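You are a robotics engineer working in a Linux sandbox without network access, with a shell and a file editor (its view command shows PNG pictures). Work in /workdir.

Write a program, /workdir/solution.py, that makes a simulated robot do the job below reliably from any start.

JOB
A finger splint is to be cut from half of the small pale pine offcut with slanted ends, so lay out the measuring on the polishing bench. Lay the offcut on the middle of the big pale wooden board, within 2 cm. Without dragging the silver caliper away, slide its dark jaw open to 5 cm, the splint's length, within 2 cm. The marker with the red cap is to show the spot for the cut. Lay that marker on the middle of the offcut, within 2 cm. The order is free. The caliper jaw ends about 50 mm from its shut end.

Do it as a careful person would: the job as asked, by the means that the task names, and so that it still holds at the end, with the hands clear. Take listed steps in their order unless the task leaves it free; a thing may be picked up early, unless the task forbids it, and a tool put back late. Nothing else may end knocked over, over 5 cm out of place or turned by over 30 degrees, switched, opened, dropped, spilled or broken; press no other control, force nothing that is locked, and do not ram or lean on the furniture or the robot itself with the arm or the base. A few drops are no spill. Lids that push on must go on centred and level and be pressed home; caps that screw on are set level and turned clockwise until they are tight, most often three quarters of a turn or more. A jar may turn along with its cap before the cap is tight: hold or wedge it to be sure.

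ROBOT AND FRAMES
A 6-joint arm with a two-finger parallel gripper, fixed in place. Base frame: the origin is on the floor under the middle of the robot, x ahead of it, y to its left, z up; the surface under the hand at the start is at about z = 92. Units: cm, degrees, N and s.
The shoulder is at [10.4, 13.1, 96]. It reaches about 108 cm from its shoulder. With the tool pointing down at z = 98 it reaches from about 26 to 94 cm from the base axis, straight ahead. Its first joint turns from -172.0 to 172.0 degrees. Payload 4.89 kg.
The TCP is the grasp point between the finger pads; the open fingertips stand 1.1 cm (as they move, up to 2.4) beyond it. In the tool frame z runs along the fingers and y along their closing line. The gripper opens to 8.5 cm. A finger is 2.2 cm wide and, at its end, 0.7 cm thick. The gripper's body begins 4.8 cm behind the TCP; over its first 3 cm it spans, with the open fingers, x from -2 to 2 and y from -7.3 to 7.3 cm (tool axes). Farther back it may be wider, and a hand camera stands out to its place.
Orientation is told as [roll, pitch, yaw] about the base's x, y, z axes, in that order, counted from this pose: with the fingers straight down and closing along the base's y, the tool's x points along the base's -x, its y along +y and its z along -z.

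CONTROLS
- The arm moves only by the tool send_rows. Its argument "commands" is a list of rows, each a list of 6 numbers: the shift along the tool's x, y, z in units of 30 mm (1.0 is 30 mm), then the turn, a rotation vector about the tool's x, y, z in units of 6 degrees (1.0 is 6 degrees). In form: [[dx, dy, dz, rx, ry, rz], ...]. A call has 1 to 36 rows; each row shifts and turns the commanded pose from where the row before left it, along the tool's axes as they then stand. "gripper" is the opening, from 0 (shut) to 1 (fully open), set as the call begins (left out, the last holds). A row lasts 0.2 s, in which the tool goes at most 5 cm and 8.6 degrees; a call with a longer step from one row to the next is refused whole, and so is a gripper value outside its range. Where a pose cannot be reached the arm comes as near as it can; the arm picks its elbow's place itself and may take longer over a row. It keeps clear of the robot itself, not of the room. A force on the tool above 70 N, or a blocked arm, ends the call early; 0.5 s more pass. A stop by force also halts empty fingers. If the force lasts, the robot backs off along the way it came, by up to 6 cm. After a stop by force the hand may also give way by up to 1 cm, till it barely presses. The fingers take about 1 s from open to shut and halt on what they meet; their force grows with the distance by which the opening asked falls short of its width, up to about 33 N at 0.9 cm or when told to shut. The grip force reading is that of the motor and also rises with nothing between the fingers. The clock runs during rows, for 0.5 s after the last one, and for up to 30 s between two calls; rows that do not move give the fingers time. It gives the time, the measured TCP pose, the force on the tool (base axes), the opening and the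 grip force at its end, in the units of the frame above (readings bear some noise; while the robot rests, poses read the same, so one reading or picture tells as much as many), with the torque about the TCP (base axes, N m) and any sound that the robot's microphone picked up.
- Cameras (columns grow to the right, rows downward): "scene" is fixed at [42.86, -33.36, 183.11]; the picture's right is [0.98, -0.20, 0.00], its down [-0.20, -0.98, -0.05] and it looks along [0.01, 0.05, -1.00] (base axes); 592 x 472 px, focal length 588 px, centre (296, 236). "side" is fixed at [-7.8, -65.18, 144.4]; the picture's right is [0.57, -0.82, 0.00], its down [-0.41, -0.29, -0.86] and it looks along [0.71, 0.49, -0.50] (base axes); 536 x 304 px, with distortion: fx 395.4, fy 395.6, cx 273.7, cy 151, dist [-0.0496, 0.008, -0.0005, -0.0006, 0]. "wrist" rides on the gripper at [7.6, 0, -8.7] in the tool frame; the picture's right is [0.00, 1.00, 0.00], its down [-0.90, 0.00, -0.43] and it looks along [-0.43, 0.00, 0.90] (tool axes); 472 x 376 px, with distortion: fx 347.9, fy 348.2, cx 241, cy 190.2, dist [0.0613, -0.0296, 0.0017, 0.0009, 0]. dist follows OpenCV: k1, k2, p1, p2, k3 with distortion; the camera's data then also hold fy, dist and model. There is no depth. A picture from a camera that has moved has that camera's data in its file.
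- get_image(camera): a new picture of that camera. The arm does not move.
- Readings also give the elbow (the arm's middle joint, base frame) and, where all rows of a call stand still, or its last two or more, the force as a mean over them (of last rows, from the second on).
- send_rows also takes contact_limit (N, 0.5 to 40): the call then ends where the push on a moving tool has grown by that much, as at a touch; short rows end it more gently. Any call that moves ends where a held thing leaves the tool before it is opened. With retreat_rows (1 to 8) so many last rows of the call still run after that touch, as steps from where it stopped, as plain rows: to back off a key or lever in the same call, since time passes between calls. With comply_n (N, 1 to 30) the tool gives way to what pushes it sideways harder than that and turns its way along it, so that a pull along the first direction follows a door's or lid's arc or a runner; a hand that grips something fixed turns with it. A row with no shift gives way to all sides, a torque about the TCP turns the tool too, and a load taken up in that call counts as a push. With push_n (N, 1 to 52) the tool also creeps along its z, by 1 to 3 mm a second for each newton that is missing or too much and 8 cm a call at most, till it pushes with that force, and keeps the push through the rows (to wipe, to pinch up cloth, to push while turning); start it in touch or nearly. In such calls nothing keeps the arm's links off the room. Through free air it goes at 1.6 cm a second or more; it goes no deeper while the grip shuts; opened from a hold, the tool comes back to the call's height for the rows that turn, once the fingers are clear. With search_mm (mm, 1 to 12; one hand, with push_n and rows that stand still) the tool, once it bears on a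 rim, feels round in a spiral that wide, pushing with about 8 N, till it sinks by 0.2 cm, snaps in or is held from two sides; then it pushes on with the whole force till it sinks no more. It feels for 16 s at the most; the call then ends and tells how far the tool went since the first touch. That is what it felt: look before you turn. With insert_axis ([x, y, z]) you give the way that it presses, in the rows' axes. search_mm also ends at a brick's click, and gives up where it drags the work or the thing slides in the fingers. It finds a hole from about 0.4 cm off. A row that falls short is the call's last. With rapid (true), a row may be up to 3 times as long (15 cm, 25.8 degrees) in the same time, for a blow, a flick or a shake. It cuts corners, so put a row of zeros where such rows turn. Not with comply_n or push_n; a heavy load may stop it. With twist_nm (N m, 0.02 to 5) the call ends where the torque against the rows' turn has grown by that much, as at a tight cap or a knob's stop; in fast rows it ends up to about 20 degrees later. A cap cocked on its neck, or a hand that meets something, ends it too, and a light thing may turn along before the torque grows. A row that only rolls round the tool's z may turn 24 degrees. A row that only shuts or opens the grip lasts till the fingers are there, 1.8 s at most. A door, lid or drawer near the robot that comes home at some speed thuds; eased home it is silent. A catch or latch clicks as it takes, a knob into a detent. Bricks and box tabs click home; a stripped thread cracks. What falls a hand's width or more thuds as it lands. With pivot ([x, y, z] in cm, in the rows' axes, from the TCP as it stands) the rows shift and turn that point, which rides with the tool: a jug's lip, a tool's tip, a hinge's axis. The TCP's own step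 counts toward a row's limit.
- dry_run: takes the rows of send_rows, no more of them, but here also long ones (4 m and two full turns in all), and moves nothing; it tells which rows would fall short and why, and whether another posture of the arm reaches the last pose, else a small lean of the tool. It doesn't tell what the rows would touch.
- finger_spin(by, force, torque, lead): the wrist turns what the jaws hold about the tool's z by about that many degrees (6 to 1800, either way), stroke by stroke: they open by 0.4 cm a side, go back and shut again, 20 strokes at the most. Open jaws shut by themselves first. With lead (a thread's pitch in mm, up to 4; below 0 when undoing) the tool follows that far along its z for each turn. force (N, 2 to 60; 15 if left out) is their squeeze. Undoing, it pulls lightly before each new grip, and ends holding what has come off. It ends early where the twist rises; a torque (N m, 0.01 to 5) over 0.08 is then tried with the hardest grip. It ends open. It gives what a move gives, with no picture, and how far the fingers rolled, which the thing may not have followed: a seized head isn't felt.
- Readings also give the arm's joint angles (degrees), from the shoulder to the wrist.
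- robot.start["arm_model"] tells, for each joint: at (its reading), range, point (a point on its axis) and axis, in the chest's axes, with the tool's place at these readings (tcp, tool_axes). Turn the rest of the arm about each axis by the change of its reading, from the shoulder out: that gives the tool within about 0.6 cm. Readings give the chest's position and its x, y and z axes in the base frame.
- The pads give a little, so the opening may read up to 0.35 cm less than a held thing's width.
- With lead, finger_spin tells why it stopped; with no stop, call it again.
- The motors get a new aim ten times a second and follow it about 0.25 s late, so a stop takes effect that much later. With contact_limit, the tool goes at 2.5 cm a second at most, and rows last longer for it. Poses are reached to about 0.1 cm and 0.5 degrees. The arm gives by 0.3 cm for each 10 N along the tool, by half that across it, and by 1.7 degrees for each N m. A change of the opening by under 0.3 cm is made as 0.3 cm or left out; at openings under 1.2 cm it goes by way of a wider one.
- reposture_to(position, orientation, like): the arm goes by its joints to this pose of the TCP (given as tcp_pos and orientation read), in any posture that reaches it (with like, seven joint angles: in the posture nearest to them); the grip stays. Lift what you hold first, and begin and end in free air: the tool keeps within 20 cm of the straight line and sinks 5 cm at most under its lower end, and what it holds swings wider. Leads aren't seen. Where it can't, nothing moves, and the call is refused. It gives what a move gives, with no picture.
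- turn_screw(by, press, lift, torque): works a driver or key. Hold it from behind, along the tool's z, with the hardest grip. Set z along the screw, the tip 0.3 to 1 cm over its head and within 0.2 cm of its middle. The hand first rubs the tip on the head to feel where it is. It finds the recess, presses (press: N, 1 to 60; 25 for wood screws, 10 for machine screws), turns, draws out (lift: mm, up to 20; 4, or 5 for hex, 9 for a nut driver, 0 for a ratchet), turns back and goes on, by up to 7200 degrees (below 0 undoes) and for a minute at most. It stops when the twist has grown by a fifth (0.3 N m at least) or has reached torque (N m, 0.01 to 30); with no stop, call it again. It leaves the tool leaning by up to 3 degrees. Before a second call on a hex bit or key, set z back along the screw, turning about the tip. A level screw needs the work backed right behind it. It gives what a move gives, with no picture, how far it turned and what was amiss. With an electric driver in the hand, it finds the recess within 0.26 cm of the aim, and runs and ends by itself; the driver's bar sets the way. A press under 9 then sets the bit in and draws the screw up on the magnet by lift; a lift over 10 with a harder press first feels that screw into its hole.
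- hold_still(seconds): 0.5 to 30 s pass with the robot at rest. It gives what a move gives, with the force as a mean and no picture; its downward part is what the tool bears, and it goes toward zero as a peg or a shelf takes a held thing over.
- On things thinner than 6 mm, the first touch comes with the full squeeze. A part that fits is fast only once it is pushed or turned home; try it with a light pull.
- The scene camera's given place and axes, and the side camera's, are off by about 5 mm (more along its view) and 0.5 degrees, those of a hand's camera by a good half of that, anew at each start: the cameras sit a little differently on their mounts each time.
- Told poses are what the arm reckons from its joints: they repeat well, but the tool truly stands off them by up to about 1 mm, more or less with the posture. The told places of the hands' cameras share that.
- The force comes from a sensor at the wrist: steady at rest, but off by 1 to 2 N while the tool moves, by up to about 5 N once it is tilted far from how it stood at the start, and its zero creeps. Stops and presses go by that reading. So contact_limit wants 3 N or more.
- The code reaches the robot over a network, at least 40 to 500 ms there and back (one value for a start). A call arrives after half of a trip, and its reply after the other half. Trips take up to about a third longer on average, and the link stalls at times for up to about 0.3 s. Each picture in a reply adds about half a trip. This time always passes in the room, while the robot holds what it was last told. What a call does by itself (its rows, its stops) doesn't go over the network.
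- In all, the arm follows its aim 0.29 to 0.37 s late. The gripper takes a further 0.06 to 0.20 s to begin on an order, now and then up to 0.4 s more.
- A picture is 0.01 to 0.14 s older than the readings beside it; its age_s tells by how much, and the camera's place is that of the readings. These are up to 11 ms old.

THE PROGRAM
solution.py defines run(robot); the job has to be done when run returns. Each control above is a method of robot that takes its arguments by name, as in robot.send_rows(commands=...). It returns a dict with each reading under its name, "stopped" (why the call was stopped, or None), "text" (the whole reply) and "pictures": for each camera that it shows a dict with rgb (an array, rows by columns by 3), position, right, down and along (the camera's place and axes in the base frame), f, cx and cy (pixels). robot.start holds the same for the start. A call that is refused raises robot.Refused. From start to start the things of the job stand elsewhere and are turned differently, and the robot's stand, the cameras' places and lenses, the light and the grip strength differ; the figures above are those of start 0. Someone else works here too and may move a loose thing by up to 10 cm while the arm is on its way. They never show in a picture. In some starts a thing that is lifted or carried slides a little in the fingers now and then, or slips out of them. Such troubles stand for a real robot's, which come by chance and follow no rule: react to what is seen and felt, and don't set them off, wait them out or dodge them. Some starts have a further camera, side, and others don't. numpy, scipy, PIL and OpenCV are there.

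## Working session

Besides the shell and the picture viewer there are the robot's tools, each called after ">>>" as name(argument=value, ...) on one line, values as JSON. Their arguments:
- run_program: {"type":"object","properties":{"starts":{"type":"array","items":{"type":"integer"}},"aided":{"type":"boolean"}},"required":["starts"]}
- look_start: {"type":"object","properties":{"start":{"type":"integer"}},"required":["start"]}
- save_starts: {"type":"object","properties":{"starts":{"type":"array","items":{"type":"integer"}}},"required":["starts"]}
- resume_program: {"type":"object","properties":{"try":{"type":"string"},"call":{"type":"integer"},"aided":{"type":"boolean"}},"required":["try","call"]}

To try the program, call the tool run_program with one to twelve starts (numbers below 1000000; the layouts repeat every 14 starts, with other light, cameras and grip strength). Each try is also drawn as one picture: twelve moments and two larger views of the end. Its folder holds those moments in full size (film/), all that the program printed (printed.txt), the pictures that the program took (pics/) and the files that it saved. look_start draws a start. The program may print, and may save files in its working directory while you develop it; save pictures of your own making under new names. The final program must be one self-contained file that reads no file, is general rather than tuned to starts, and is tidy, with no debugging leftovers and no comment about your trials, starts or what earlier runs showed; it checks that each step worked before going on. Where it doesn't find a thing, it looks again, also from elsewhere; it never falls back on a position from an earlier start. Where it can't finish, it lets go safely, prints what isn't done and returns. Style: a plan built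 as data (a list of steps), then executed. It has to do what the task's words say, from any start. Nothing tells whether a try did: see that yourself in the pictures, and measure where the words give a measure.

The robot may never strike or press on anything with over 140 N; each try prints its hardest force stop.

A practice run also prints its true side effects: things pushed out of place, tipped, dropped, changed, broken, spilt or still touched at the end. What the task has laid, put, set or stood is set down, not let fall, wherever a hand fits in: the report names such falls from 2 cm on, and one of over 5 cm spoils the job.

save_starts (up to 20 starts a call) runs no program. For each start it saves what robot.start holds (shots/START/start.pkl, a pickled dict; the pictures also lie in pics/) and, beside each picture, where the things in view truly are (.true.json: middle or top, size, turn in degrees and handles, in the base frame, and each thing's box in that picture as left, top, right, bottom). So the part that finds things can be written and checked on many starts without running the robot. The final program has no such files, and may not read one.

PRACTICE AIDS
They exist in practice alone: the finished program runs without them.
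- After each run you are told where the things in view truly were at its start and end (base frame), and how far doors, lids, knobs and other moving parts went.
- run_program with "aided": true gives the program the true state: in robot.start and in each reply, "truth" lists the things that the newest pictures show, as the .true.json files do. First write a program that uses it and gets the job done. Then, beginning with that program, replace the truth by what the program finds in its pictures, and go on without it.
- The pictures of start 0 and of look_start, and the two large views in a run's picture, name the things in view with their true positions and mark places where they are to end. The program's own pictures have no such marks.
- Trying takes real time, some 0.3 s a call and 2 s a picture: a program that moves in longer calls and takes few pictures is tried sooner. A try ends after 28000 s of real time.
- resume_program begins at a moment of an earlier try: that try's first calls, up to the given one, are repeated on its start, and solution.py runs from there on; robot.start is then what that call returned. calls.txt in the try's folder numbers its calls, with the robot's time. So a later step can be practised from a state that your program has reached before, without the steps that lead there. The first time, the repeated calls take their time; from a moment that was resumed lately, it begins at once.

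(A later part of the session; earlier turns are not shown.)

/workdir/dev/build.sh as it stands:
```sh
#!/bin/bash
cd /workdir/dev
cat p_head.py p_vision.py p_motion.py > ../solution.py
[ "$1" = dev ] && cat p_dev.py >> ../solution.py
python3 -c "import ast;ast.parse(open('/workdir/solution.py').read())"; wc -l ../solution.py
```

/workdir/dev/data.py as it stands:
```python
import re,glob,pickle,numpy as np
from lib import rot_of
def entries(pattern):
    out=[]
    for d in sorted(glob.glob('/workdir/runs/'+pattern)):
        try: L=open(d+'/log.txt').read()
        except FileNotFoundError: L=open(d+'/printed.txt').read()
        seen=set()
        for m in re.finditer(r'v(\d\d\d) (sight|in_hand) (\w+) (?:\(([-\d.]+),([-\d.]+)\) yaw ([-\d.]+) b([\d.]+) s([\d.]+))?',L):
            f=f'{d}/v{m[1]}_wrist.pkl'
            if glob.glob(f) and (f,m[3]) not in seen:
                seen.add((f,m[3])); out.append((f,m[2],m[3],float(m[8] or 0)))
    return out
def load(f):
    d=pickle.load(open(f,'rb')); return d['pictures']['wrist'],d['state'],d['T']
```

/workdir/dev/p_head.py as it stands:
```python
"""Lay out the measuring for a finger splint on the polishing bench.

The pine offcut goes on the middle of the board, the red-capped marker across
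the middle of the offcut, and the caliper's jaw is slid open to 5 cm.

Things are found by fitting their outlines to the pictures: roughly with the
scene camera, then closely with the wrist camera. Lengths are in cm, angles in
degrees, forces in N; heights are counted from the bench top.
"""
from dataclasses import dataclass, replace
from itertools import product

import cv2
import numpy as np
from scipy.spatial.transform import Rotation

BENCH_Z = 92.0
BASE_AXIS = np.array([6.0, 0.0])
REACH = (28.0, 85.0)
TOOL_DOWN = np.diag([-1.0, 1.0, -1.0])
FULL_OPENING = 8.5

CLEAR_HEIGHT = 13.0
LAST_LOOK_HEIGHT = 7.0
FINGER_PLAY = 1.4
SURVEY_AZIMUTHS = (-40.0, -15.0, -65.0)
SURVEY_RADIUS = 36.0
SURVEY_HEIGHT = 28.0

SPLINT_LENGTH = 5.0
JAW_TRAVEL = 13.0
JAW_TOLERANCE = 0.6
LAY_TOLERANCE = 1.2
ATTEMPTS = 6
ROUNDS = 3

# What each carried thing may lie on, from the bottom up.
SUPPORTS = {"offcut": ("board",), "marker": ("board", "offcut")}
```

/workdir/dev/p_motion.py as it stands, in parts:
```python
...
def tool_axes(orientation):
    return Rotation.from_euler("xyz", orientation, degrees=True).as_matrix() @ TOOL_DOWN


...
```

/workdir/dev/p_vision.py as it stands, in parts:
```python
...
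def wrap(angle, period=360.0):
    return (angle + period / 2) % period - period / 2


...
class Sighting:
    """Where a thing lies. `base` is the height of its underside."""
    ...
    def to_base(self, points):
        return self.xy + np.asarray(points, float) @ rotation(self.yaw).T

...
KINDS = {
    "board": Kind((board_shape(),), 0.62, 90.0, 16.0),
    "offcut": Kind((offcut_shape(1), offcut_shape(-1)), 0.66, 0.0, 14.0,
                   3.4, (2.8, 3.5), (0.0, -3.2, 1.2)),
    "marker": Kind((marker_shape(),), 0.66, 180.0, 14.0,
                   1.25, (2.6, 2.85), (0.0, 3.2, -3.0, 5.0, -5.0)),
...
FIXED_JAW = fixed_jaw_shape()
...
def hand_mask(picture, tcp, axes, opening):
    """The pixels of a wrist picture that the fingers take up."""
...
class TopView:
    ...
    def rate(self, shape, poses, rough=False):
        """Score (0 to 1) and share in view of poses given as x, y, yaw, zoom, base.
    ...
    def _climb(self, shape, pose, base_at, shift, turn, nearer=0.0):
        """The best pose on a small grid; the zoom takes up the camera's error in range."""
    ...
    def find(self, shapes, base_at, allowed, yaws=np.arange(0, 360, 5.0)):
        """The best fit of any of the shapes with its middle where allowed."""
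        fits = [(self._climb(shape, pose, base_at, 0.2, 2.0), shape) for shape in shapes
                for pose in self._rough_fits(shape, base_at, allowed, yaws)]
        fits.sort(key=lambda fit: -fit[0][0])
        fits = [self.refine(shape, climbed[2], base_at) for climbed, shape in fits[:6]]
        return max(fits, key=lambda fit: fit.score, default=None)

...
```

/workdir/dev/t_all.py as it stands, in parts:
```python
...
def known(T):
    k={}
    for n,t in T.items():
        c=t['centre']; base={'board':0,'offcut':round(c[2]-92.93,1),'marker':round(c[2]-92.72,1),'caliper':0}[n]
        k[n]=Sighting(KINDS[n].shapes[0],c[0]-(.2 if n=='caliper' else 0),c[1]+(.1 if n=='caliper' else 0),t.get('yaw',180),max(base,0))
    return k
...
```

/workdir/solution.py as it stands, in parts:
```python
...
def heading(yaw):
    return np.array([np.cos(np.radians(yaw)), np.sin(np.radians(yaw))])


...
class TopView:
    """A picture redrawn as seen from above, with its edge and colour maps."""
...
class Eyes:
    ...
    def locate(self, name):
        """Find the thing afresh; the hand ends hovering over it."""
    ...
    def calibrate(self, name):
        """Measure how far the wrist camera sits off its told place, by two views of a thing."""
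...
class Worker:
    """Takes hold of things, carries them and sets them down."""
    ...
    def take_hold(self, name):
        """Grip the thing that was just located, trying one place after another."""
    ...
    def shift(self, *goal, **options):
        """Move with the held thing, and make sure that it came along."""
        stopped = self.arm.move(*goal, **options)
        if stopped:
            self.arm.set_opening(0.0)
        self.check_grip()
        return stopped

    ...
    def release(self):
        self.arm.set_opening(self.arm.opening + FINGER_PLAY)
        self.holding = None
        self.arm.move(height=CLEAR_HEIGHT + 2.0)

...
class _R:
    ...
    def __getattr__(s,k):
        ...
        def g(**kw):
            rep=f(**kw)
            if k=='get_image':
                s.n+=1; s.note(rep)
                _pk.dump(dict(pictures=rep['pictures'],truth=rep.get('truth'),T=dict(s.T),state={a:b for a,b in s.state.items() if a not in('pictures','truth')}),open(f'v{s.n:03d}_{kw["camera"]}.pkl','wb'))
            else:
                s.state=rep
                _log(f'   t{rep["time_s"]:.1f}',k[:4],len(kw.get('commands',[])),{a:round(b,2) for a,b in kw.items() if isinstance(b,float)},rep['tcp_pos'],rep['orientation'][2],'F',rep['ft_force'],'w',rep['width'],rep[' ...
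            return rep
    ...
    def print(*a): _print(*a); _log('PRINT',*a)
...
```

```bash
cd /workdir/runs; for s in 4 14 9 6; do echo == $s; grep -B3 -A1 "push_n" 016_start$s/log.txt | grep send | cut -c1-125; done; for d in 014_start*; do grep -B1 "push_n" $d/log.txt | cut -c1-110;  grep "TRUE caliper" $d/log.txt; done | head -60
```

```text
== 4
   t107.2 send 12 {'contact_limit': 4.0} [57.31, -56.92, 94.86] 0.9 F [0.3, -0.2, 0.6] w 4.4 
   t108.9 send 1 {'gripper': 0.0} [57.31, -56.94, 95.09] 0.7 F [-0.1, -2.4, 6.1] w 3.0 
   t114.4 send 22 {'push_n': 8.0} [52.34, -56.98, 94.84] 0.7 F [2.1, -0.1, 8.0] w 3.0 
   t117.1 send 1 {'gripper': 0.52} [52.34, -57.0, 94.98] 0.7 F [0.3, -0.5, 0.3] w 4.4 
== 14
   t92.2 send 12 {'contact_limit': 4.0} [57.64, -52.13, 94.81] 0.2 F [-0.7, 0.2, 0.1] w 4.49 
   t93.7 send 1 {'gripper': 0.0} [57.65, -52.13, 95.05] 0.1 F [-0.9, 0.4, 3.9] w 3.0 
   t98.8 send 21 {'push_n': 8.0} [52.85, -52.17, 94.54] 0.1 F [0.7, -0.1, 8.0] w 3.0 
   t100.7 send 1 {'gripper': 0.52} [52.84, -52.16, 94.55] 0.1 F [-0.2, 0.3, 0.1] w 4.39 
   t132.4 send 12 {'contact_limit': 4.0} [53.99, -52.29, 94.83] 0.0 F [-0.7, -0.2, -0.1] w 4.49 
   t134.1 send 1 {'gripper': 0.0} [54.02, -52.28, 95.06] 0.0 F [-0.9, 1.4, 4.2] w 3.0 
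   t136.4 send 7 {'push_n': 8.0} [52.69, -52.27, 94.83] 0.0 F [0.1, 0.4, 6.5] w 3.0 
   t138.8 send 1 {'gripper': 0.52} [52.72, -52.28, 95.06] -0.1 F [-0.4, 0.1, -0.7] w 4.44 
== 9
   t103.2 send 12 {'contact_limit': 4.0} [57.53, -46.88, 94.94] 0.6 F [-0.3, 0.7, 0.1] w 4.49 
   t104.7 send 1 {'gripper': 0.0} [57.52, -46.88, 95.18] 0.5 F [-0.5, 0.4, 4.1] w 2.99 
   t109.8 send 21 {'push_n': 8.0} [52.61, -46.94, 94.64] 0.6 F [0.4, 1.9, 7.5] w 2.99 
   t111.7 send 1 {'gripper': 0.52} [52.6, -46.95, 94.65] 0.6 F [-0.1, 0.6, -0.2] w 4.4 
   t130.6 send 12 {'contact_limit': 4.0} [53.43, -46.85, 94.9] 0.8 F [-0.7, 0.1, 0.4] w 4.44 
   t132.3 send 1 {'gripper': 0.0} [53.45, -46.86, 95.14] 0.8 F [-0.9, -0.1, 3.9] w 2.99 
   t134.2 send 5 {'push_n': 8.0} [52.64, -46.86, 95.03] 0.8 F [0.2, 1.0, 8.1] w 2.99 
   t136.6 send 1 {'gripper': 0.52} [52.69, -46.86, 95.26] 0.7 F [-0.1, 0.4, 0.5] w 4.4 
== 6
   t80.8 send 12 {'contact_limit': 4.0} [57.42, -52.03, 94.93] 0.4 F [0.1, 0.1, 0.5] w 4.45 
   t82.2 send 1 {'gripper': 0.0} [57.44, -52.02, 95.17] 0.3 F [0.2, 0.9, 4.4] w 3.0 
   t87.2 send 21 {'push_n': 8.0} [52.51, -52.09, 94.58] 0.3 F [1.6, -0.2, 6.2] w 3.0 
   t88.8 send 1 {'gripper': 0.52} [52.5, -52.09, 94.58] 0.2 F [0.4, 0.5, 0.3] w 4.4 
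   t99.0 send 12 {'contact_limit': 4.0} [53.47, -52.12, 94.81] 0.6 F [-0.3, 0.1, 0.9] w 4.45 
   t100.6 send 1 {'gripper': 0.0} [53.49, -52.11, 95.05] 0.5 F [-0.1, 1.5, 4.6] w 3.0 
   t102.4 send 5 {'push_n': 8.0} [52.62, -52.11, 94.88] 0.5 F [1.3, 0.9, 7.6] w 3.0 
   t104.7 send 1 {'gripper': 0.52} [52.63, -52.1, 95.0] 0.5 F [0.0, 0.3, 0.6] w 4.45 
   t83.1 send 1 {'gripper': 0.0} [57.34, -56.56, 95.14] 1.1 F [-0.7, -0.4, 4.5] w 2.99 
   t88.4 send 22 {'push_n': 8.0} [52.15, -56.65, 94.69] 1.2 F [0.7, 0.4, 7.7] w 2.99 
      TRUE caliper [57.7, -57.1, 93.0] -> [52.9, -56.9, 93.0] None None 4.8
   t80.0 send 1 {'gripper': 0.0} [57.62, -46.67, 95.09] 1.0 F [-0.3, 0.4, 4.0] w 3.0 
   t85.2 send 22 {'push_n': 8.0} [52.45, -46.72, 94.63] 1.0 F [1.8, -0.1, 7.9] w 3.0 
      TRUE caliper [57.7, -47.1, 93.0] -> [53.0, -46.9, 93.0] None None 4.64
   t78.1 send 1 {'gripper': 0.0} [57.8, -51.9, 95.2] 0.5 F [0.0, 0.8, 4.5] w 3.0 
   t83.3 send 22 {'push_n': 8.0} [52.85, -51.92, 94.99] 0.4 F [1.5, 0.5, 7.9] w 3.0 
      TRUE caliper [57.7, -52.1, 93.0] -> [53.1, -52.1, 93.0] None None 4.58
   t162.2 send 1 {'gripper': 0.0} [58.21, -51.97, 95.71] 0.4 F [-1.1, 0.7, 3.3] w 3.0 
   t167.7 send 23 {'push_n': 8.0} [53.02, -52.01, 95.72] 0.4 F [0.5, 0.8, 8.2] w 3.0 
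      TRUE caliper [57.7, -52.1, 93.0] -> [52.4, -52.1, 93.0] None None 5.2
   t78.7 send 1 {'gripper': 0.0} [57.72, -57.01, 95.17] 1.5 F [0.1, -0.6, 4.5] w 3.01 
   t84.1 send 23 {'push_n': 8.0} [52.48, -57.15, 94.93] 1.5 F [0.6, 0.9, 8.3] w 3.01 
      TRUE caliper [57.7, -57.1, 93.0] -> [52.7, -57.3, 93.0] None None 5.02
   t83.6 send 1 {'gripper': 0.0} [57.86, -51.84, 95.15] 0.7 F [1.2, -0.1, 4.9] w 3.0 
   t89.1 send 23 {'push_n': 8.0} [52.65, -51.91, 94.67] 0.7 F [2.7, 1.5, 8.0] w 3.0 
--
   t104.1 send 1 {'gripper': 0.0} [53.61, -51.72, 95.1] 1.5 F [-0.2, 0.0, 3.9] w 3.0 
   t106.2 send 6 {'push_n': 8.0} [52.59, -51.77, 94.9] 1.5 F [1.4, 0.4, 8.3] w 3.0 
      TRUE caliper [57.7, -52.1, 93.0] -> [53.5, -52.0, 93.0] None None 4.14
      TRUE caliper [53.5, -52.0, 93.0] -> [52.8, -51.9, 93.0] None None 4.82
   t244.1 send 1 {'gripper': 0.0} [57.4, -56.96, 95.16] 0.6 F [0.8, -0.1, 4.8] w 3.0 
   t249.8 send 23 {'push_n': 8.0} [52.22, -57.03, 94.81] 0.6 F [1.9, 0.3, 7.9] w 3.0 
--
   t390.9 send 1 {'gripper': 0.0} [52.85, -57.0, 95.17] 0.8 F [0.4, 0.9, 4.5] w 3.0 
   t393.0 send 5 {'push_n': 8.0} [52.07, -57.05, 95.13] 0.8 F [2.1, 0.6, 6.9] w 3.0 
      TRUE caliper [57.7, -57.2, 93.0] -> [52.9, -57.2, 93.0] None None 4.8
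      TRUE caliper [52.9, -57.2, 93.0] -> [52.1, -57.2, 93.0] None None 5.54
   t92.2 send 1 {'gripper': 0.0} [57.5, -46.74, 95.16] 0.5 F [-0.6, 0.4, 4.4] w 3.0 
   t97.2 send 22 {'push_n': 8.0} [52.31, -46.75, 94.54] 0.6 F [1.0, -2.0, 7.6] w 3.0 
--
   t109.7 send 1 {'gripper': 0.0} [53.46, -46.71, 95.14] -0.3 F [-0.2, -0.1, 4.3] w 3.0 
   t111.6 send 6 {'push_n': 8.0} [52.36, -46.72, 94.92] -0.1 F [1.3, -0.1, 6.2] w 3.0 
      TRUE caliper [57.7, -47.1, 93.0] -> [53.7, -46.9, 93.0] None None 3.9
      TRUE caliper [53.7, -46.9, 93.0] -> [53.1, -46.9, 93.0] None None 4.55
   t91.9 send 1 {'gripper': 0.0} [57.48, -52.09, 95.15] 0.5 F [-0.3, 1.1, 4.5] w 3.0 
   t97.1 send 22 {'push_n': 8.0} [52.34, -52.15, 94.58] 0.5 F [1.9, 0.6, 8.0] w 3.0 
--
   t112.5 send 1 {'gripper': 0.0} [54.28, -52.34, 95.06] 0.9 F [0.9, 1.9, 4.7] w 3.0 
   t115.4 send 10 {'push_n': 8.0} [52.34, -52.35, 94.81] 1.0 F [0.8, 0.6, 5.8] w 3.0 
--
   t149.6 send 1 {'gripper': 0.0} [52.96, -52.66, 95.18] 1.2 F [0.1, 1.6, 4.3] w 3.0 
   t151.4 send 5 {'push_n': 8.0} [52.23, -52.68, 95.03] 1.2 F [1.5, 1.0, 6.6] w 3.0 
      TRUE caliper [57.7, -52.1, 93.0] -> [54.5, -52.3, 93.0] None None 3.15
      TRUE caliper [54.5, -52.3, 93.0] -> [53.2, -52.5, 93.0] None None 4.48
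      TRUE caliper [53.2, -52.5, 93.0] -> [52.6, -52.8, 93.0] None None 5.05
   t92.0 send 1 {'gripper': 0.0} [57.35, -51.42, 95.08] 0.8 F [-1.0, 2.4, 5.9] w 2.99 
   t97.5 send 23 {'push_n': 8.0} [52.05, -51.51, 94.57] 0.8 F [0.4, 4.3, 9.3] w 2.99 
--
   t112.7 send 1 {'gripper': 0.0} [53.47, -51.15, 95.07] -0.1 F [0.4, -0.4, 4.7] w 2.99 
   t115.0 send 7 {'push_n': 8.0} [52.13, -51.11, 94.94] -0.1 F [1.0, -0.6, 6.3] w 2.99 
      TRUE caliper [57.7, -52.1, 93.0] -> [53.8, -51.7, 93.0] None None 3.9
      TRUE caliper [53.8, -51.7, 93.0] -> [52.7, -51.3, 93.0] None None 4.97
   t866.7 send 1 {'gripper': 0.0} [57.59, -57.0, 95.14] 0.6 F [-0.9, 1.2, 4.0] w 3.0 
   t872.1 send 22 {'push_n': 8.0} [52.56, -57.04, 94.55] 0.7 F [0.8, 1.5, 8.6] w 3.0 
--
   t888.3 send 1 {'gripper': 0.0} [53.97, -57.14, 95.17] 1.0 F [-0.9, 1.5, 3.9] w 3.0 
   t890.9 send 8 {'push_n': 8.0} [52.36, -57.17, 94.74] 1.0 F [0.9, 0.4, 5.8] w 3.0 
--
```

```bash
cd /workdir/dev; cat mont.py | head -30; cat t_all.py
```

```text
import sys,cv2,pickle,numpy as np,os
def load(f):
    if f.endswith('.pkl'):
        d=pickle.load(open(f,'rb')); p=list(d['pictures'].values())[0]; return p['rgb'][...,::-1].copy()
    return cv2.imread(f)
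out,cols,sc=sys.argv[1],int(sys.argv[2]),float(sys.argv[3])
ims=[]
for f in sys.argv[4:]:
    im=cv2.resize(load(f),None,fx=sc,fy=sc,interpolation=cv2.INTER_CUBIC if sc>1 else cv2.INTER_AREA); cv2.putText(im,'/'.join(f.split('/')[-3:])[-40:],(4,14),0,.45,(0,255,255),1); ims.append(im)
H=max(i.shape[0] for i in ims);W=max(i.shape[1] for i in ims)
rows=(len(ims)+cols-1)//cols
c=np.zeros((rows*H,cols*W,3),np.uint8)
for k,i in enumerate(ims): c[k//cols*H:k//cols*H+i.shape[0],k%cols*W:k%cols*W+i.shape[1]]=i
cv2.imwrite(out,c)
import sys,collections
from data import *
exec(open('p_head.py').read()+open('p_vision.py').read()+open('p_motion.py').read())
def known(T):
    k={}
    for n,t in T.items():
        c=t['centre']; base={'board':0,'offcut':round(c[2]-92.93,1),'marker':round(c[2]-92.72,1),'caliper':0}[n]
        k[n]=Sighting(KINDS[n].shapes[0],c[0]-(.2 if n=='caliper' else 0),c[1]+(.1 if n=='caliper' else 0),t.get('yaw',180),max(base,0))
    return k
def one(e):
    f,how,name,_=e
    p,st,T=load(f); tcp=np.array(st['tcp_pos'])
    if tcp[2]>117: return []
    v=TopView(p,tcp[:2],21,.08,hand_mask(p,tcp,tool_axes(st['orientation']),st['width']))
    E=Eyes.__new__(Eyes); E.known=K=known(T); out=[]
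    near=lambda x,y: np.hypot(x-tcp[0],y-tcp[1])<13
    if name not in K or (NAMES and name not in NAMES and how!='sight'): return []
    t=K[name]
    if how=='in_hand':
        g=v.find(KINDS[name].shapes[:1],lambda P:np.full(len(P),t.base),lambda x,y:np.hypot(x-tcp[0],y-tcp[1])<4.5,t.yaw+np.arange(-15,16,5.))
        return [((name,'hand'),f,g.score,np.linalg.norm(g.xy-t.xy),g.in_view,0)]
    if np.linalg.norm(t.xy-tcp[:2])<3 and (not NAMES or name in NAMES):
        g=E.sight(v,name,near); o=0
        if name=='caliper':
            j=v.jaw_opening(g); o=j.opening-T[name]['now'] if j else 9
        out.append(((name,'low' if tcp[2]-t.base<103 else 'hov','b%d'%round(t.base)),f,g.score if g else 0,np.linalg.norm(g.xy-t.xy) if g else 99,g.in_view if g else 0,o,wrap(g.yaw-t.yaw,180) if g else 0))
    for n in NAMES or KINDS:
        if n in K:
            g=E.sight(v,n,lambda x,y: near(x,y)&(np.hypot(x-K[n].x,y-K[n].y)>(9 if n=='board' else 4)))
            if g: out.append(((n,'FALSE'),f,g.score+.3*(1-g.in_view)*0,0,g.in_view,g))
    return out
NAMES=[a for a in sys.argv[3:]]
if __name__=='__main__':
    from multiprocessing import Pool
    cv2.setNumThreads(1)
    es=[];cnt=collections.Counter()
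    for pat in sys.argv[1].split(','):
      for e in entries(pat):
        k=(e[0].split('/')[-2],e[2]); cnt[k]+=1
        if cnt[k]<=int(sys.argv[2]): es.append(e)
    R=collections.defaultdict(list)
    for o in Pool(2).imap(one,es,4):
        for r in o: R[r[0]].append(r[1:])
    sh=lambda f:f.split('runs/')[1].replace('_wrist.pkl','').replace('start','')
    for k in sorted(R):
        r=R[k]; sc=np.array([x[1] for x in r]); er=np.array([x[2] for x in r])
        if k[1]=='FALSE':
            print(k,len(r),'p50 %.2f p95 %.2f'%tuple(np.percentile(sc,[50,95])),[(sh(x[0]),'%.2f v%.2f (%.0f,%.0f,%.0f)'%(x[1],x[3],x[4].x,x[4].y,x[4].yaw)) for x in sorted(r,key=lambda x:-x[1])[:3]])
        else:
            print(k,len(r),'score min %.2f p10 %.2f p50 %.2f'%(sc.min(),*np.percentile(sc,[10,50])),'err p50 %.2f max %.2f'%(np.median(er),er.max()),'view min %.2f'%min(x[3] for x in r),sh(r[sc.argmin()][0]),sh(r[er.argmax()][0]),
              ('yaw %.1f'%np.mean([x[5] for x in r]) if len(r[0])>5 else ''),('open',np.percentile([x[4] for x in r],[0,10,50,90,100]).round(2)) if k[0]=='caliper' else '')
```

```bash
cd /workdir/dev; ./build.sh dev; cat >> ../solution.py <<'E'

def _run(robot):
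    w=Worker(robot); w.eyes.calibrate('caliper') if 0 else None
    w.eyes.calibrate('offcut')
    TopView.jaw_opening=lambda s,x:x
    sign=1
    for push,step in [(8,.25),(8,.25),(4,.25),(4,.25),(5,.6),(5,.6),(8,.6),(8,.6),(0,.4),(0,.4)]:
        b=w.eyes.locate('caliper'); o0=robot.T['caliper']['now']; c0=robot.T['caliper']['centre']
        w.take_hold('caliper'); p0=w.arm.state['tcp_pos']
        st=heading(b.yaw)*sign*(5 if sign>0 else o0-.3)
        w.shift(w.arm.xy+st,step=step,**(dict(push_n=push) if push else {})); p1=w.arm.state['tcp_pos']; F=w.arm.state['ft_force']
        w.release(); w.eyes.known['caliper']=replace(b,x=b.x+st[0],y=b.y+st[1]); w.eyes.locate('caliper')
        c1=robot.T['caliper']['centre']
        print(push,step,'hand',np.subtract(p1,p0).round(2),'slider',np.subtract(c1,c0).round(2),'jaw',round(robot.T['caliper']['now']-o0,2),F)
        sign=-sign
E
```

```text
924 ../solution.py
```

>>> run_program(starts=[14,6], aided=true)

```text
start 14: the program ran to its end; ended at 204 s after 106 calls; force stops 0; side effects: none; picture: runs/017_start14/film.png
truly, at the start (base frame, cm): split pine offcut middle [49.0, -20.8, 92.9], turned -90.0 degrees; bare maple board middle [55.0, -32.0, 92.9], turned 180.0 degrees; caliper jaw middle [57.7, -52.1, 93.0], slid to -0.0 (shut 0.0, open 13.0); marker middle [49.2, -44.7, 92.8], turned 177.0 degrees; slide caliper middle [51.0, -53.7, 92.2], turned 180.0 degrees; felt bob middle [46.9, -64.0, 93.1], turned -94.0 degrees
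truly, at the end (base frame, cm): split pine offcut middle [49.0, -20.8, 92.9], turned -90.0 degrees; bare maple board middle [55.0, -32.0, 92.9], turned 180.0 degrees; caliper jaw middle [56.4, -54.1, 93.0], slid to 1.33 (shut 0.0, open 13.0); marker middle [49.2, -44.7, 92.8], turned 177.0 degrees; slide caliper middle [51.4, -56.4, 92.2], turned -172.0 degrees; sanding drum middle [59.6, -60.5, 92.7], turned 2.0 degrees; grinding point middle [70.9, -54.5, 92.4], turned 161.0 degrees; polishing compound bar middle [70.2, -59.0, 93.3], turned -179.0 degrees; rag middle [62.7, -68.2, 93.3], its own corners [[69.5, -72.4, 93.4], [62.6, -72.2, 92.1], [59.7, -74.7, 92.1], [53.6, -63.0, 92.1]], 47% lying open; marker middle [66.6, -41.8, 92.8], turned -168.0 degrees; felt bob middle [46.9, -64.0, 93.1], turned -94.0 degrees; sanding drum middle [74.0, -51.5, 92.7], turned 152.0 degrees; hex nut middle [47.6, -67.9, 92.4], turned 59.0 degrees; grinding point middle [75.6, -56.7, 92.4], turned 113.0 degrees; polishing compound bar middle [84.0, -57.0, 119.9], turned -100.0 degrees; ball bearing middle [46.1, -76.5, 92.5], turned 7.0 degrees
truly, parts that move: caliper jaw slides from 0 (shut) to 130 (open) mm: -0 at the start, -0 to 70.1 on the way, 13.3 at the end
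8 0.25 hand [-4.93 -0.04 -0.45] slider [-4.5 -0.3  0. ] jaw 4.42 [1.1, -0.2, 7.0]
8 0.25 hand [ 4.05  0.01 -0.47] slider [ 2.9 -0.2  0. ] jaw -2.88 [-1.9, 0.1, 7.2]
4 0.25 hand [-4.96 -0.19  0.42] slider [-3.9 -0.4  0. ] jaw 3.9 [1.3, 0.0, 4.0]
4 0.25 hand [4.98 0.24 0.55] slider [3.4 0.  0. ] jaw -3.35 [-1.9, 0.2, 4.6]
5 0.6 hand [-4.98 -0.3   0.02] slider [-4.9 -0.5  0. ] jaw 4.92 [1.8, 0.7, 4.4]
5 0.6 hand [6.64 0.42 0.06] slider [6.6 0.2 0. ] jaw -6.6 [-1.8, 1.6, 5.4]
8 0.6 hand [-4.94 -0.5  -0.4 ] slider [-4.1 -0.6  0. ] jaw 4.14 [0.8, 1.1, 4.8]
8 0.6 hand [ 4.12  0.38 -0.15] slider [3.9 0.3 0. ] jaw -3.95 [-1.8, 1.2, 6.1]
0 0.4 hand [-4.87 -0.56  0.07] slider [-4.6 -0.8  0. ] jaw 4.71 [0.4, -0.2, 5.0]
0 0.4 hand [4.95 0.68 0.1 ] slider [3.9 0.3 0. ] jaw -3.98 [-1.8, 0.5, 5.2]

start 6: the program ran to its end; ended at 195 s after 110 calls; force stops 0; side effects: none; picture: runs/017_start6/film.png
truly, at the start (base frame, cm): split pine offcut middle [49.0, -20.8, 92.9], turned -90.0 degrees; bare maple board middle [55.0, -32.0, 92.9], turned 180.0 degrees; caliper jaw middle [57.7, -52.1, 93.0], slid to -0.0 (shut 0.0, open 13.0); marker middle [48.2, -44.9, 92.8], turned 177.0 degrees; felt bob middle [46.9, -64.0, 93.1], turned -94.0 degrees; hex nut middle [47.7, -67.8, 92.4], turned 59.0 degrees; slide caliper middle [51.0, -53.7, 92.2], turned 180.0 degrees; ball bearing middle [46.2, -76.5, 92.5], turned 7.0 degrees
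truly, at the end (base frame, cm): split pine offcut middle [49.0, -20.8, 92.9], turned -90.0 degrees; bare maple board middle [55.0, -32.0, 92.9], turned 180.0 degrees; caliper jaw middle [56.2, -52.8, 93.0], slid to 1.48 (shut 0.0, open 13.0); marker middle [48.2, -44.9, 92.8], turned 177.0 degrees; slide caliper middle [51.0, -54.5, 92.2], turned -179.0 degrees; sanding drum middle [59.6, -60.5, 92.7], turned 2.0 degrees; grinding point middle [70.9, -54.5, 92.4], turned 161.0 degrees; polishing compound bar middle [70.2, -58.9, 93.3], turned -179.0 degrees; marker middle [66.6, -41.8, 92.8], turned -168.0 degrees; sanding drum middle [74.1, -51.4, 92.7], turned 152.0 degrees; rag middle [62.7, -68.1, 93.3], its own corners [[69.6, -72.3, 93.4], [62.6, -72.2, 92.1], [59.8, -74.7, 92.1], [53.6, -62.9, 92.1]], 47% lying open; grinding point middle [75.6, -56.7, 92.4], turned 113.0 degrees; screwdriver middle [79.2, -37.3, 93.6], turned 179.0 degrees; grinding point middle [76.7, -26.7, 92.4], turned 142.0 degrees; polishing compound bar middle [67.0, -20.0, 95.9], turned 175.0 degrees; polishing compound bar middle [67.0, -20.0, 93.3], turned -175.0 degrees
truly, parts that move: caliper jaw slides from 0 (shut) to 130 (open) mm: -0 at the start, -0 to 73.4 on the way, 14.8 at the end
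8 0.25 hand [-4.94 -0.07 -0.55] slider [-3.6 -0.1  0. ] jaw 3.53 [1.5, 2.8, 8.5]
8 0.25 hand [ 3.29 -0.04 -0.45] slider [ 1.8 -0.2  0. ] jaw -1.75 [-1.1, 1.0, 7.4]
4 0.25 hand [-5.03 -0.02  0.51] slider [-4.2 -0.1  0. ] jaw 4.14 [1.4, -0.3, 4.8]
4 0.25 hand [ 5.48 -0.08  0.58] slider [ 3.6 -0.1  0. ] jaw -3.48 [-0.9, -0.6, 3.7]
5 0.6 hand [-5.04  0.03  0.05] slider [-4.9  0.   0. ] jaw 4.9 [1.3, 0.8, 5.3]
5 0.6 hand [ 7.   -0.03  0.14] slider [ 6.8 -0.1  0. ] jaw -6.88 [-1.4, 1.2, 5.9]
8 0.6 hand [-4.98  0.   -0.26] slider [-4.2  0.   0. ] jaw 4.24 [1.1, 0.7, 7.1]
8 0.6 hand [ 4.33  0.   -0.33] slider [ 2.  -0.1  0. ] jaw -1.97 [-1.2, 0.9, 6.8]
0 0.4 hand [-4.8  -0.05  0.04] slider [-4.6 -0.1  0. ] jaw 4.52 [1.4, 0.3, 5.9]
0 0.4 hand [6.98 0.1  0.11] slider [5.8 0.1 0. ] jaw -5.77 [-1.1, -0.8, 6.7]
```

```bash
cd /workdir/dev; cat > t_jaw.py <<'E'
import sys
from data import *
exec(open('p_head.py').read()+open('p_vision.py').read()+open('p_motion.py').read())
def one(e):
    f,how,name,_=e
    p,st,T=load(f); tcp=np.array(st['tcp_pos'])
    if name!='caliper' or tcp[2]<105 or tcp[2]>117 or 'caliper' not in T: return None
    v=TopView(p,tcp[:2],21,.08,hand_mask(p,tcp,tool_axes(st['orientation']),st['width']))
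    s=v.find(KINDS[name].shapes,lambda P:np.zeros(len(P)),lambda x,y:np.hypot(x-tcp[0],y-tcp[1])<8)
    op=np.arange(-.3,13.3,.04)
    sc,iv=v.rate(FIXED_JAW,np.array([(*s.to_base((-g,0)),s.yaw,1.,0) for g in op]))
    t=T['caliper']['now']; near=abs(op-t)<.5; far=(abs(op-t)>.9)&(iv>.8)
    return f[14:],t,sc[near].max(),iv[near].min(),sc[far].max(),op[far][sc[far].argmax()],op[iv>.8].min(),op[iv>.8].max(),(iv[op<9]>.8).mean()
if __name__=='__main__':
    from multiprocessing import Pool
    cv2.setNumThreads(1)
    R=[r for r in Pool(2).map(one,[e for p in sys.argv[1:] for e in entries(p)]) if r]
    A=np.array([r[1:] for r in R]); print(len(R))
    for nm,m in (('shut',A[:,0]<1),('open',A[:,0]>=1)):
        print(nm,m.sum(),'true',np.percentile(A[m,1],[0,5,50]).round(2),'view',A[m,2].min().round(2),'false',np.percentile(A[m,3],[50,95,100]).round(2),'margin',np.sort((A[m,1]-A[m,3]))[:4].round(2),'range',A[m,5].max(),A[m,6].min(),A[m,7].min())
    for r in sorted(R,key=lambda r:r[2]-r[4])[:5]: print(r[0],np.round(r[1:],2))
E
OMP_NUM_THREADS=1 python3 t_jaw.py '01[3467]_*'
```

```text
114
shut 28 true [0.52 0.53 0.64] view 1.0 false [0.18 0.22 0.23] margin [0.34 0.34 0.35 0.35] range -0.3 13.299999999999992 1.0
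open 86 true [0.43 0.45 0.61] view 1.0 false [0.24 0.31 0.35] margin [0.17 0.17 0.2  0.22] range -0.3 13.299999999999992 1.0
017_start6/v025_wrist.pkl [ 1.48  0.52  1.    0.35 -0.02 -0.3  13.3   1.  ]
014_start6/v035_wrist.pkl [ 5.05  0.45  1.    0.28  3.58 -0.3  13.3   1.  ]
014_start5/v020_wrist.pkl [ 3.9   0.45  1.    0.25  2.46 -0.3  13.3   1.  ]
013_start2/v015_wrist.pkl [ 2.92  0.44  1.    0.21  1.86 -0.3  13.3   1.  ]
013_start2/v022_wrist.pkl [ 4.81  0.43  1.    0.2  10.34 -0.3  13.3   1.  ]
```

```bash
cd /workdir/dev; python3 mont.py /tmp/m.png 3 1 ../runs/016_start4/v019_wrist.pkl ../runs/016_start4/v015_wrist.pkl ../runs/016_start4/v006_wrist.pkl
```

```text
(no output)
```

View /tmp/m.png

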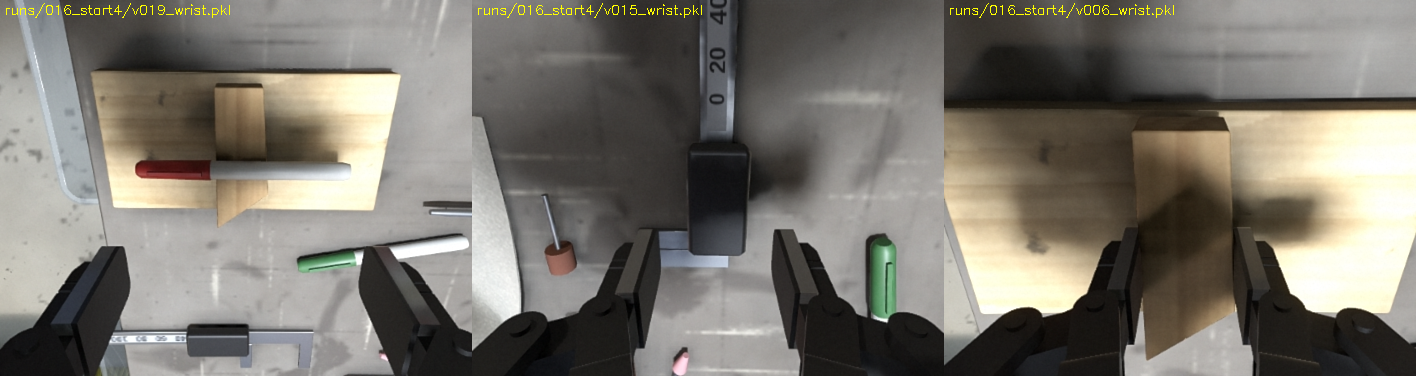

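```bash
cd /workdir/dev; cat > t_grp.py <<'E'
import sys
from data import *
exec(open('p_head.py').read()+open('p_vision.py').read()+open('p_motion.py').read())
import copy
def show(f,name,base=0,out=None):
    p,st,T=load(f); tcp=np.array(st['tcp_pos'])
    v=TopView(p,tcp[:2],21,.08,hand_mask(p,tcp,tool_axes(st['orientation']),st['width']))
    s=v.find(KINDS[name].shapes,lambda P:np.full(len(P),base),lambda x,y:np.hypot(x-tcp[0],y-tcp[1])<8)
    P=np.array([[s.x,s.y,s.yaw,1,base]]); r=[]
    for g in s.shape.groups:
        sh=copy.copy(s.shape); sh.groups=[g]; r.append(f'{g[0]}:{v.rate(sh,P)[0][0]:.2f}')
    print(f,'%.2f (%.1f %.1f %.0f)'%(s.score,s.x,s.y,s.yaw),*r)
    if out: cv2.imwrite(out,np.hstack([v.rgb[...,::-1],np.dstack([v.maps['wood']*255]*3),np.dstack([v.sharp.max(0)*255]*3)]).astype(np.uint8))
if __name__=='__main__':
    show(sys.argv[1],sys.argv[2],float(sys.argv[3]),'/tmp/m.png')
E
python3 t_grp.py ../runs/016_start4/v019_wrist.pkl board 0
```

```text
../runs/016_start4/v019_wrist.pkl 0.76 (55.1 -37.2 -180) edge:0.35 edge:0.22 edge:0.21 edge:0.05 wood:0.82 bare:0.94 bare:1.00
```

View /tmp/m.png

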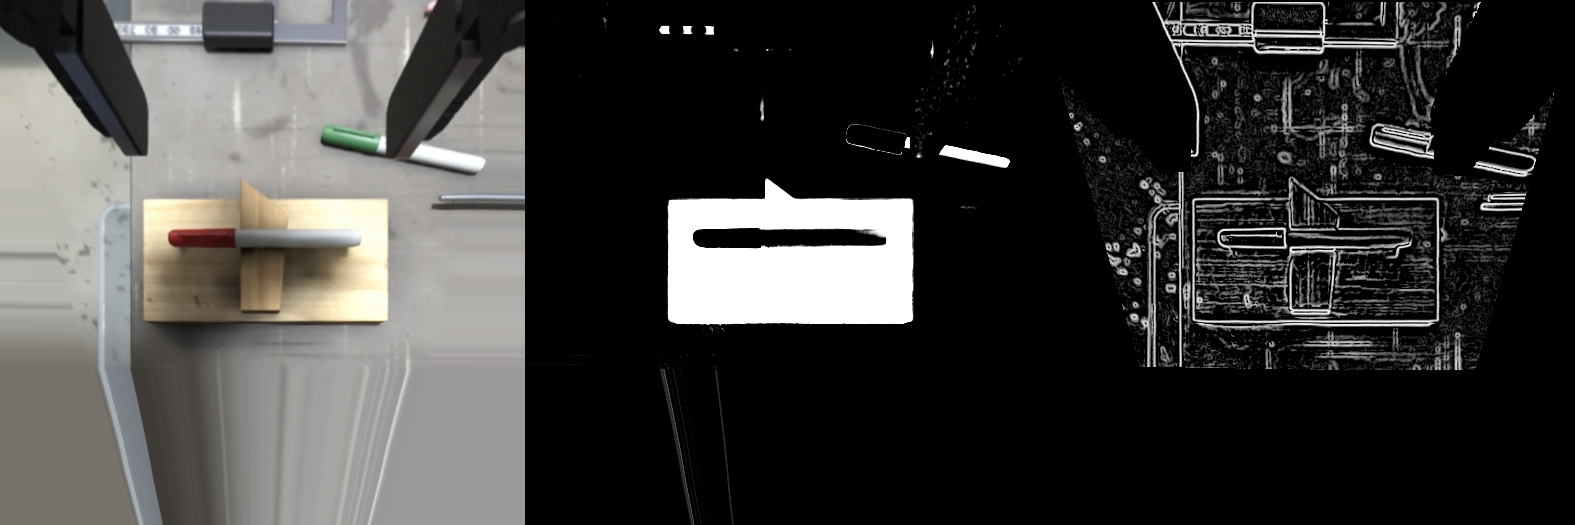

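```bash
cd /workdir/dev; cat > t_ref.py <<'E'
import sys,time,collections
from data import *
exec(open('p_head.py').read()+open('p_vision.py').read()+open('p_motion.py').read())
S={'old':((0.16, 1.6, 0.4), (0.09, 0.9, 0.25), (0.05, 0.4, 0.12)),
   'a':((0.16,1.6,0.4),(0.12,0.7,0.4),(0.08,0.7,0.3),(0.05,0.3,0.15)),
   'b':((0.16,1.2,0.5),(0.16,0.6,0.4),(0.08,0.6,0.3),(0.08,0.3,0.2),(0.04,0.2,0.1))}
def one(e):
    f,how,name,_=e
    p,st,T=load(f); tcp=np.array(st['tcp_pos'])
    if tcp[2]>117 or how!='sight' or name not in T: return []
    c=T[name]['centre']; base=max(0,{'board':0,'offcut':round(c[2]-92.93,1),'marker':round(c[2]-92.72,1),'caliper':0}[name])
    if np.linalg.norm(tcp[:2]-c[:2])>3: return []
    out=[]; rng=np.random.default_rng(0)
    for j in range(2):
        v=TopView(p,tcp[:2]+rng.uniform(-.3,.3,2),21,.08,hand_mask(p,tcp,tool_axes(st['orientation']),st['width']))
        for k,G in S.items():
            def refine(self,shape,pose,base_at):
                for g in G: score,iv,pose=self._climb(shape,pose,base_at,*g)
                return Sighting(shape,pose[0],pose[1],wrap(pose[2]),pose[4],score,iv)
            TopView.refine=refine; t=time.time()
            s=v.find(KINDS[name].shapes,lambda P:np.full(len(P),base),lambda x,y:np.hypot(x-tcp[0],y-tcp[1])<5)
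            out.append((name,k,s.score,time.time()-t))
    return out
if __name__=='__main__':
    from multiprocessing import Pool
    cv2.setNumThreads(1)
    es=entries('016_*')+[e for e in entries('014_*') if e[2]=='board']
    R=collections.defaultdict(list)
    for o in Pool(2).imap(one,es,4):
        for r in o: R[r[:2]].append(r[2:])
    for k in sorted(R):
        a=np.array(R[k]); print(k,len(a),np.percentile(a[:,0],[0,3,10,50]).round(3),a[:,1].mean().round(2))
E
OMP_NUM_THREADS=1 python3 t_ref.py
```

```text
('board', 'a') 112 [0.637 0.742 0.789 0.835] 0.17
('board', 'b') 112 [0.689 0.773 0.789 0.841] 0.19
('board', 'old') 112 [0.641 0.673 0.775 0.832] 0.17
('caliper', 'a') 68 [0.664 0.669 0.681 0.795] 0.12
('caliper', 'b') 68 [0.642 0.667 0.68  0.794] 0.13
('caliper', 'old') 68 [0.618 0.644 0.672 0.794] 0.11
('marker', 'a') 34 [0.77  0.771 0.776 0.861] 0.1
('marker', 'b') 34 [0.755 0.782 0.786 0.871] 0.11
('marker', 'old') 34 [0.728 0.739 0.757 0.86 ] 0.1
('offcut', 'a') 58 [0.695 0.709 0.719 0.825] 0.36
('offcut', 'b') 58 [0.699 0.712 0.725 0.826] 0.37
('offcut', 'old') 58 [0.696 0.701 0.718 0.821] 0.35
```

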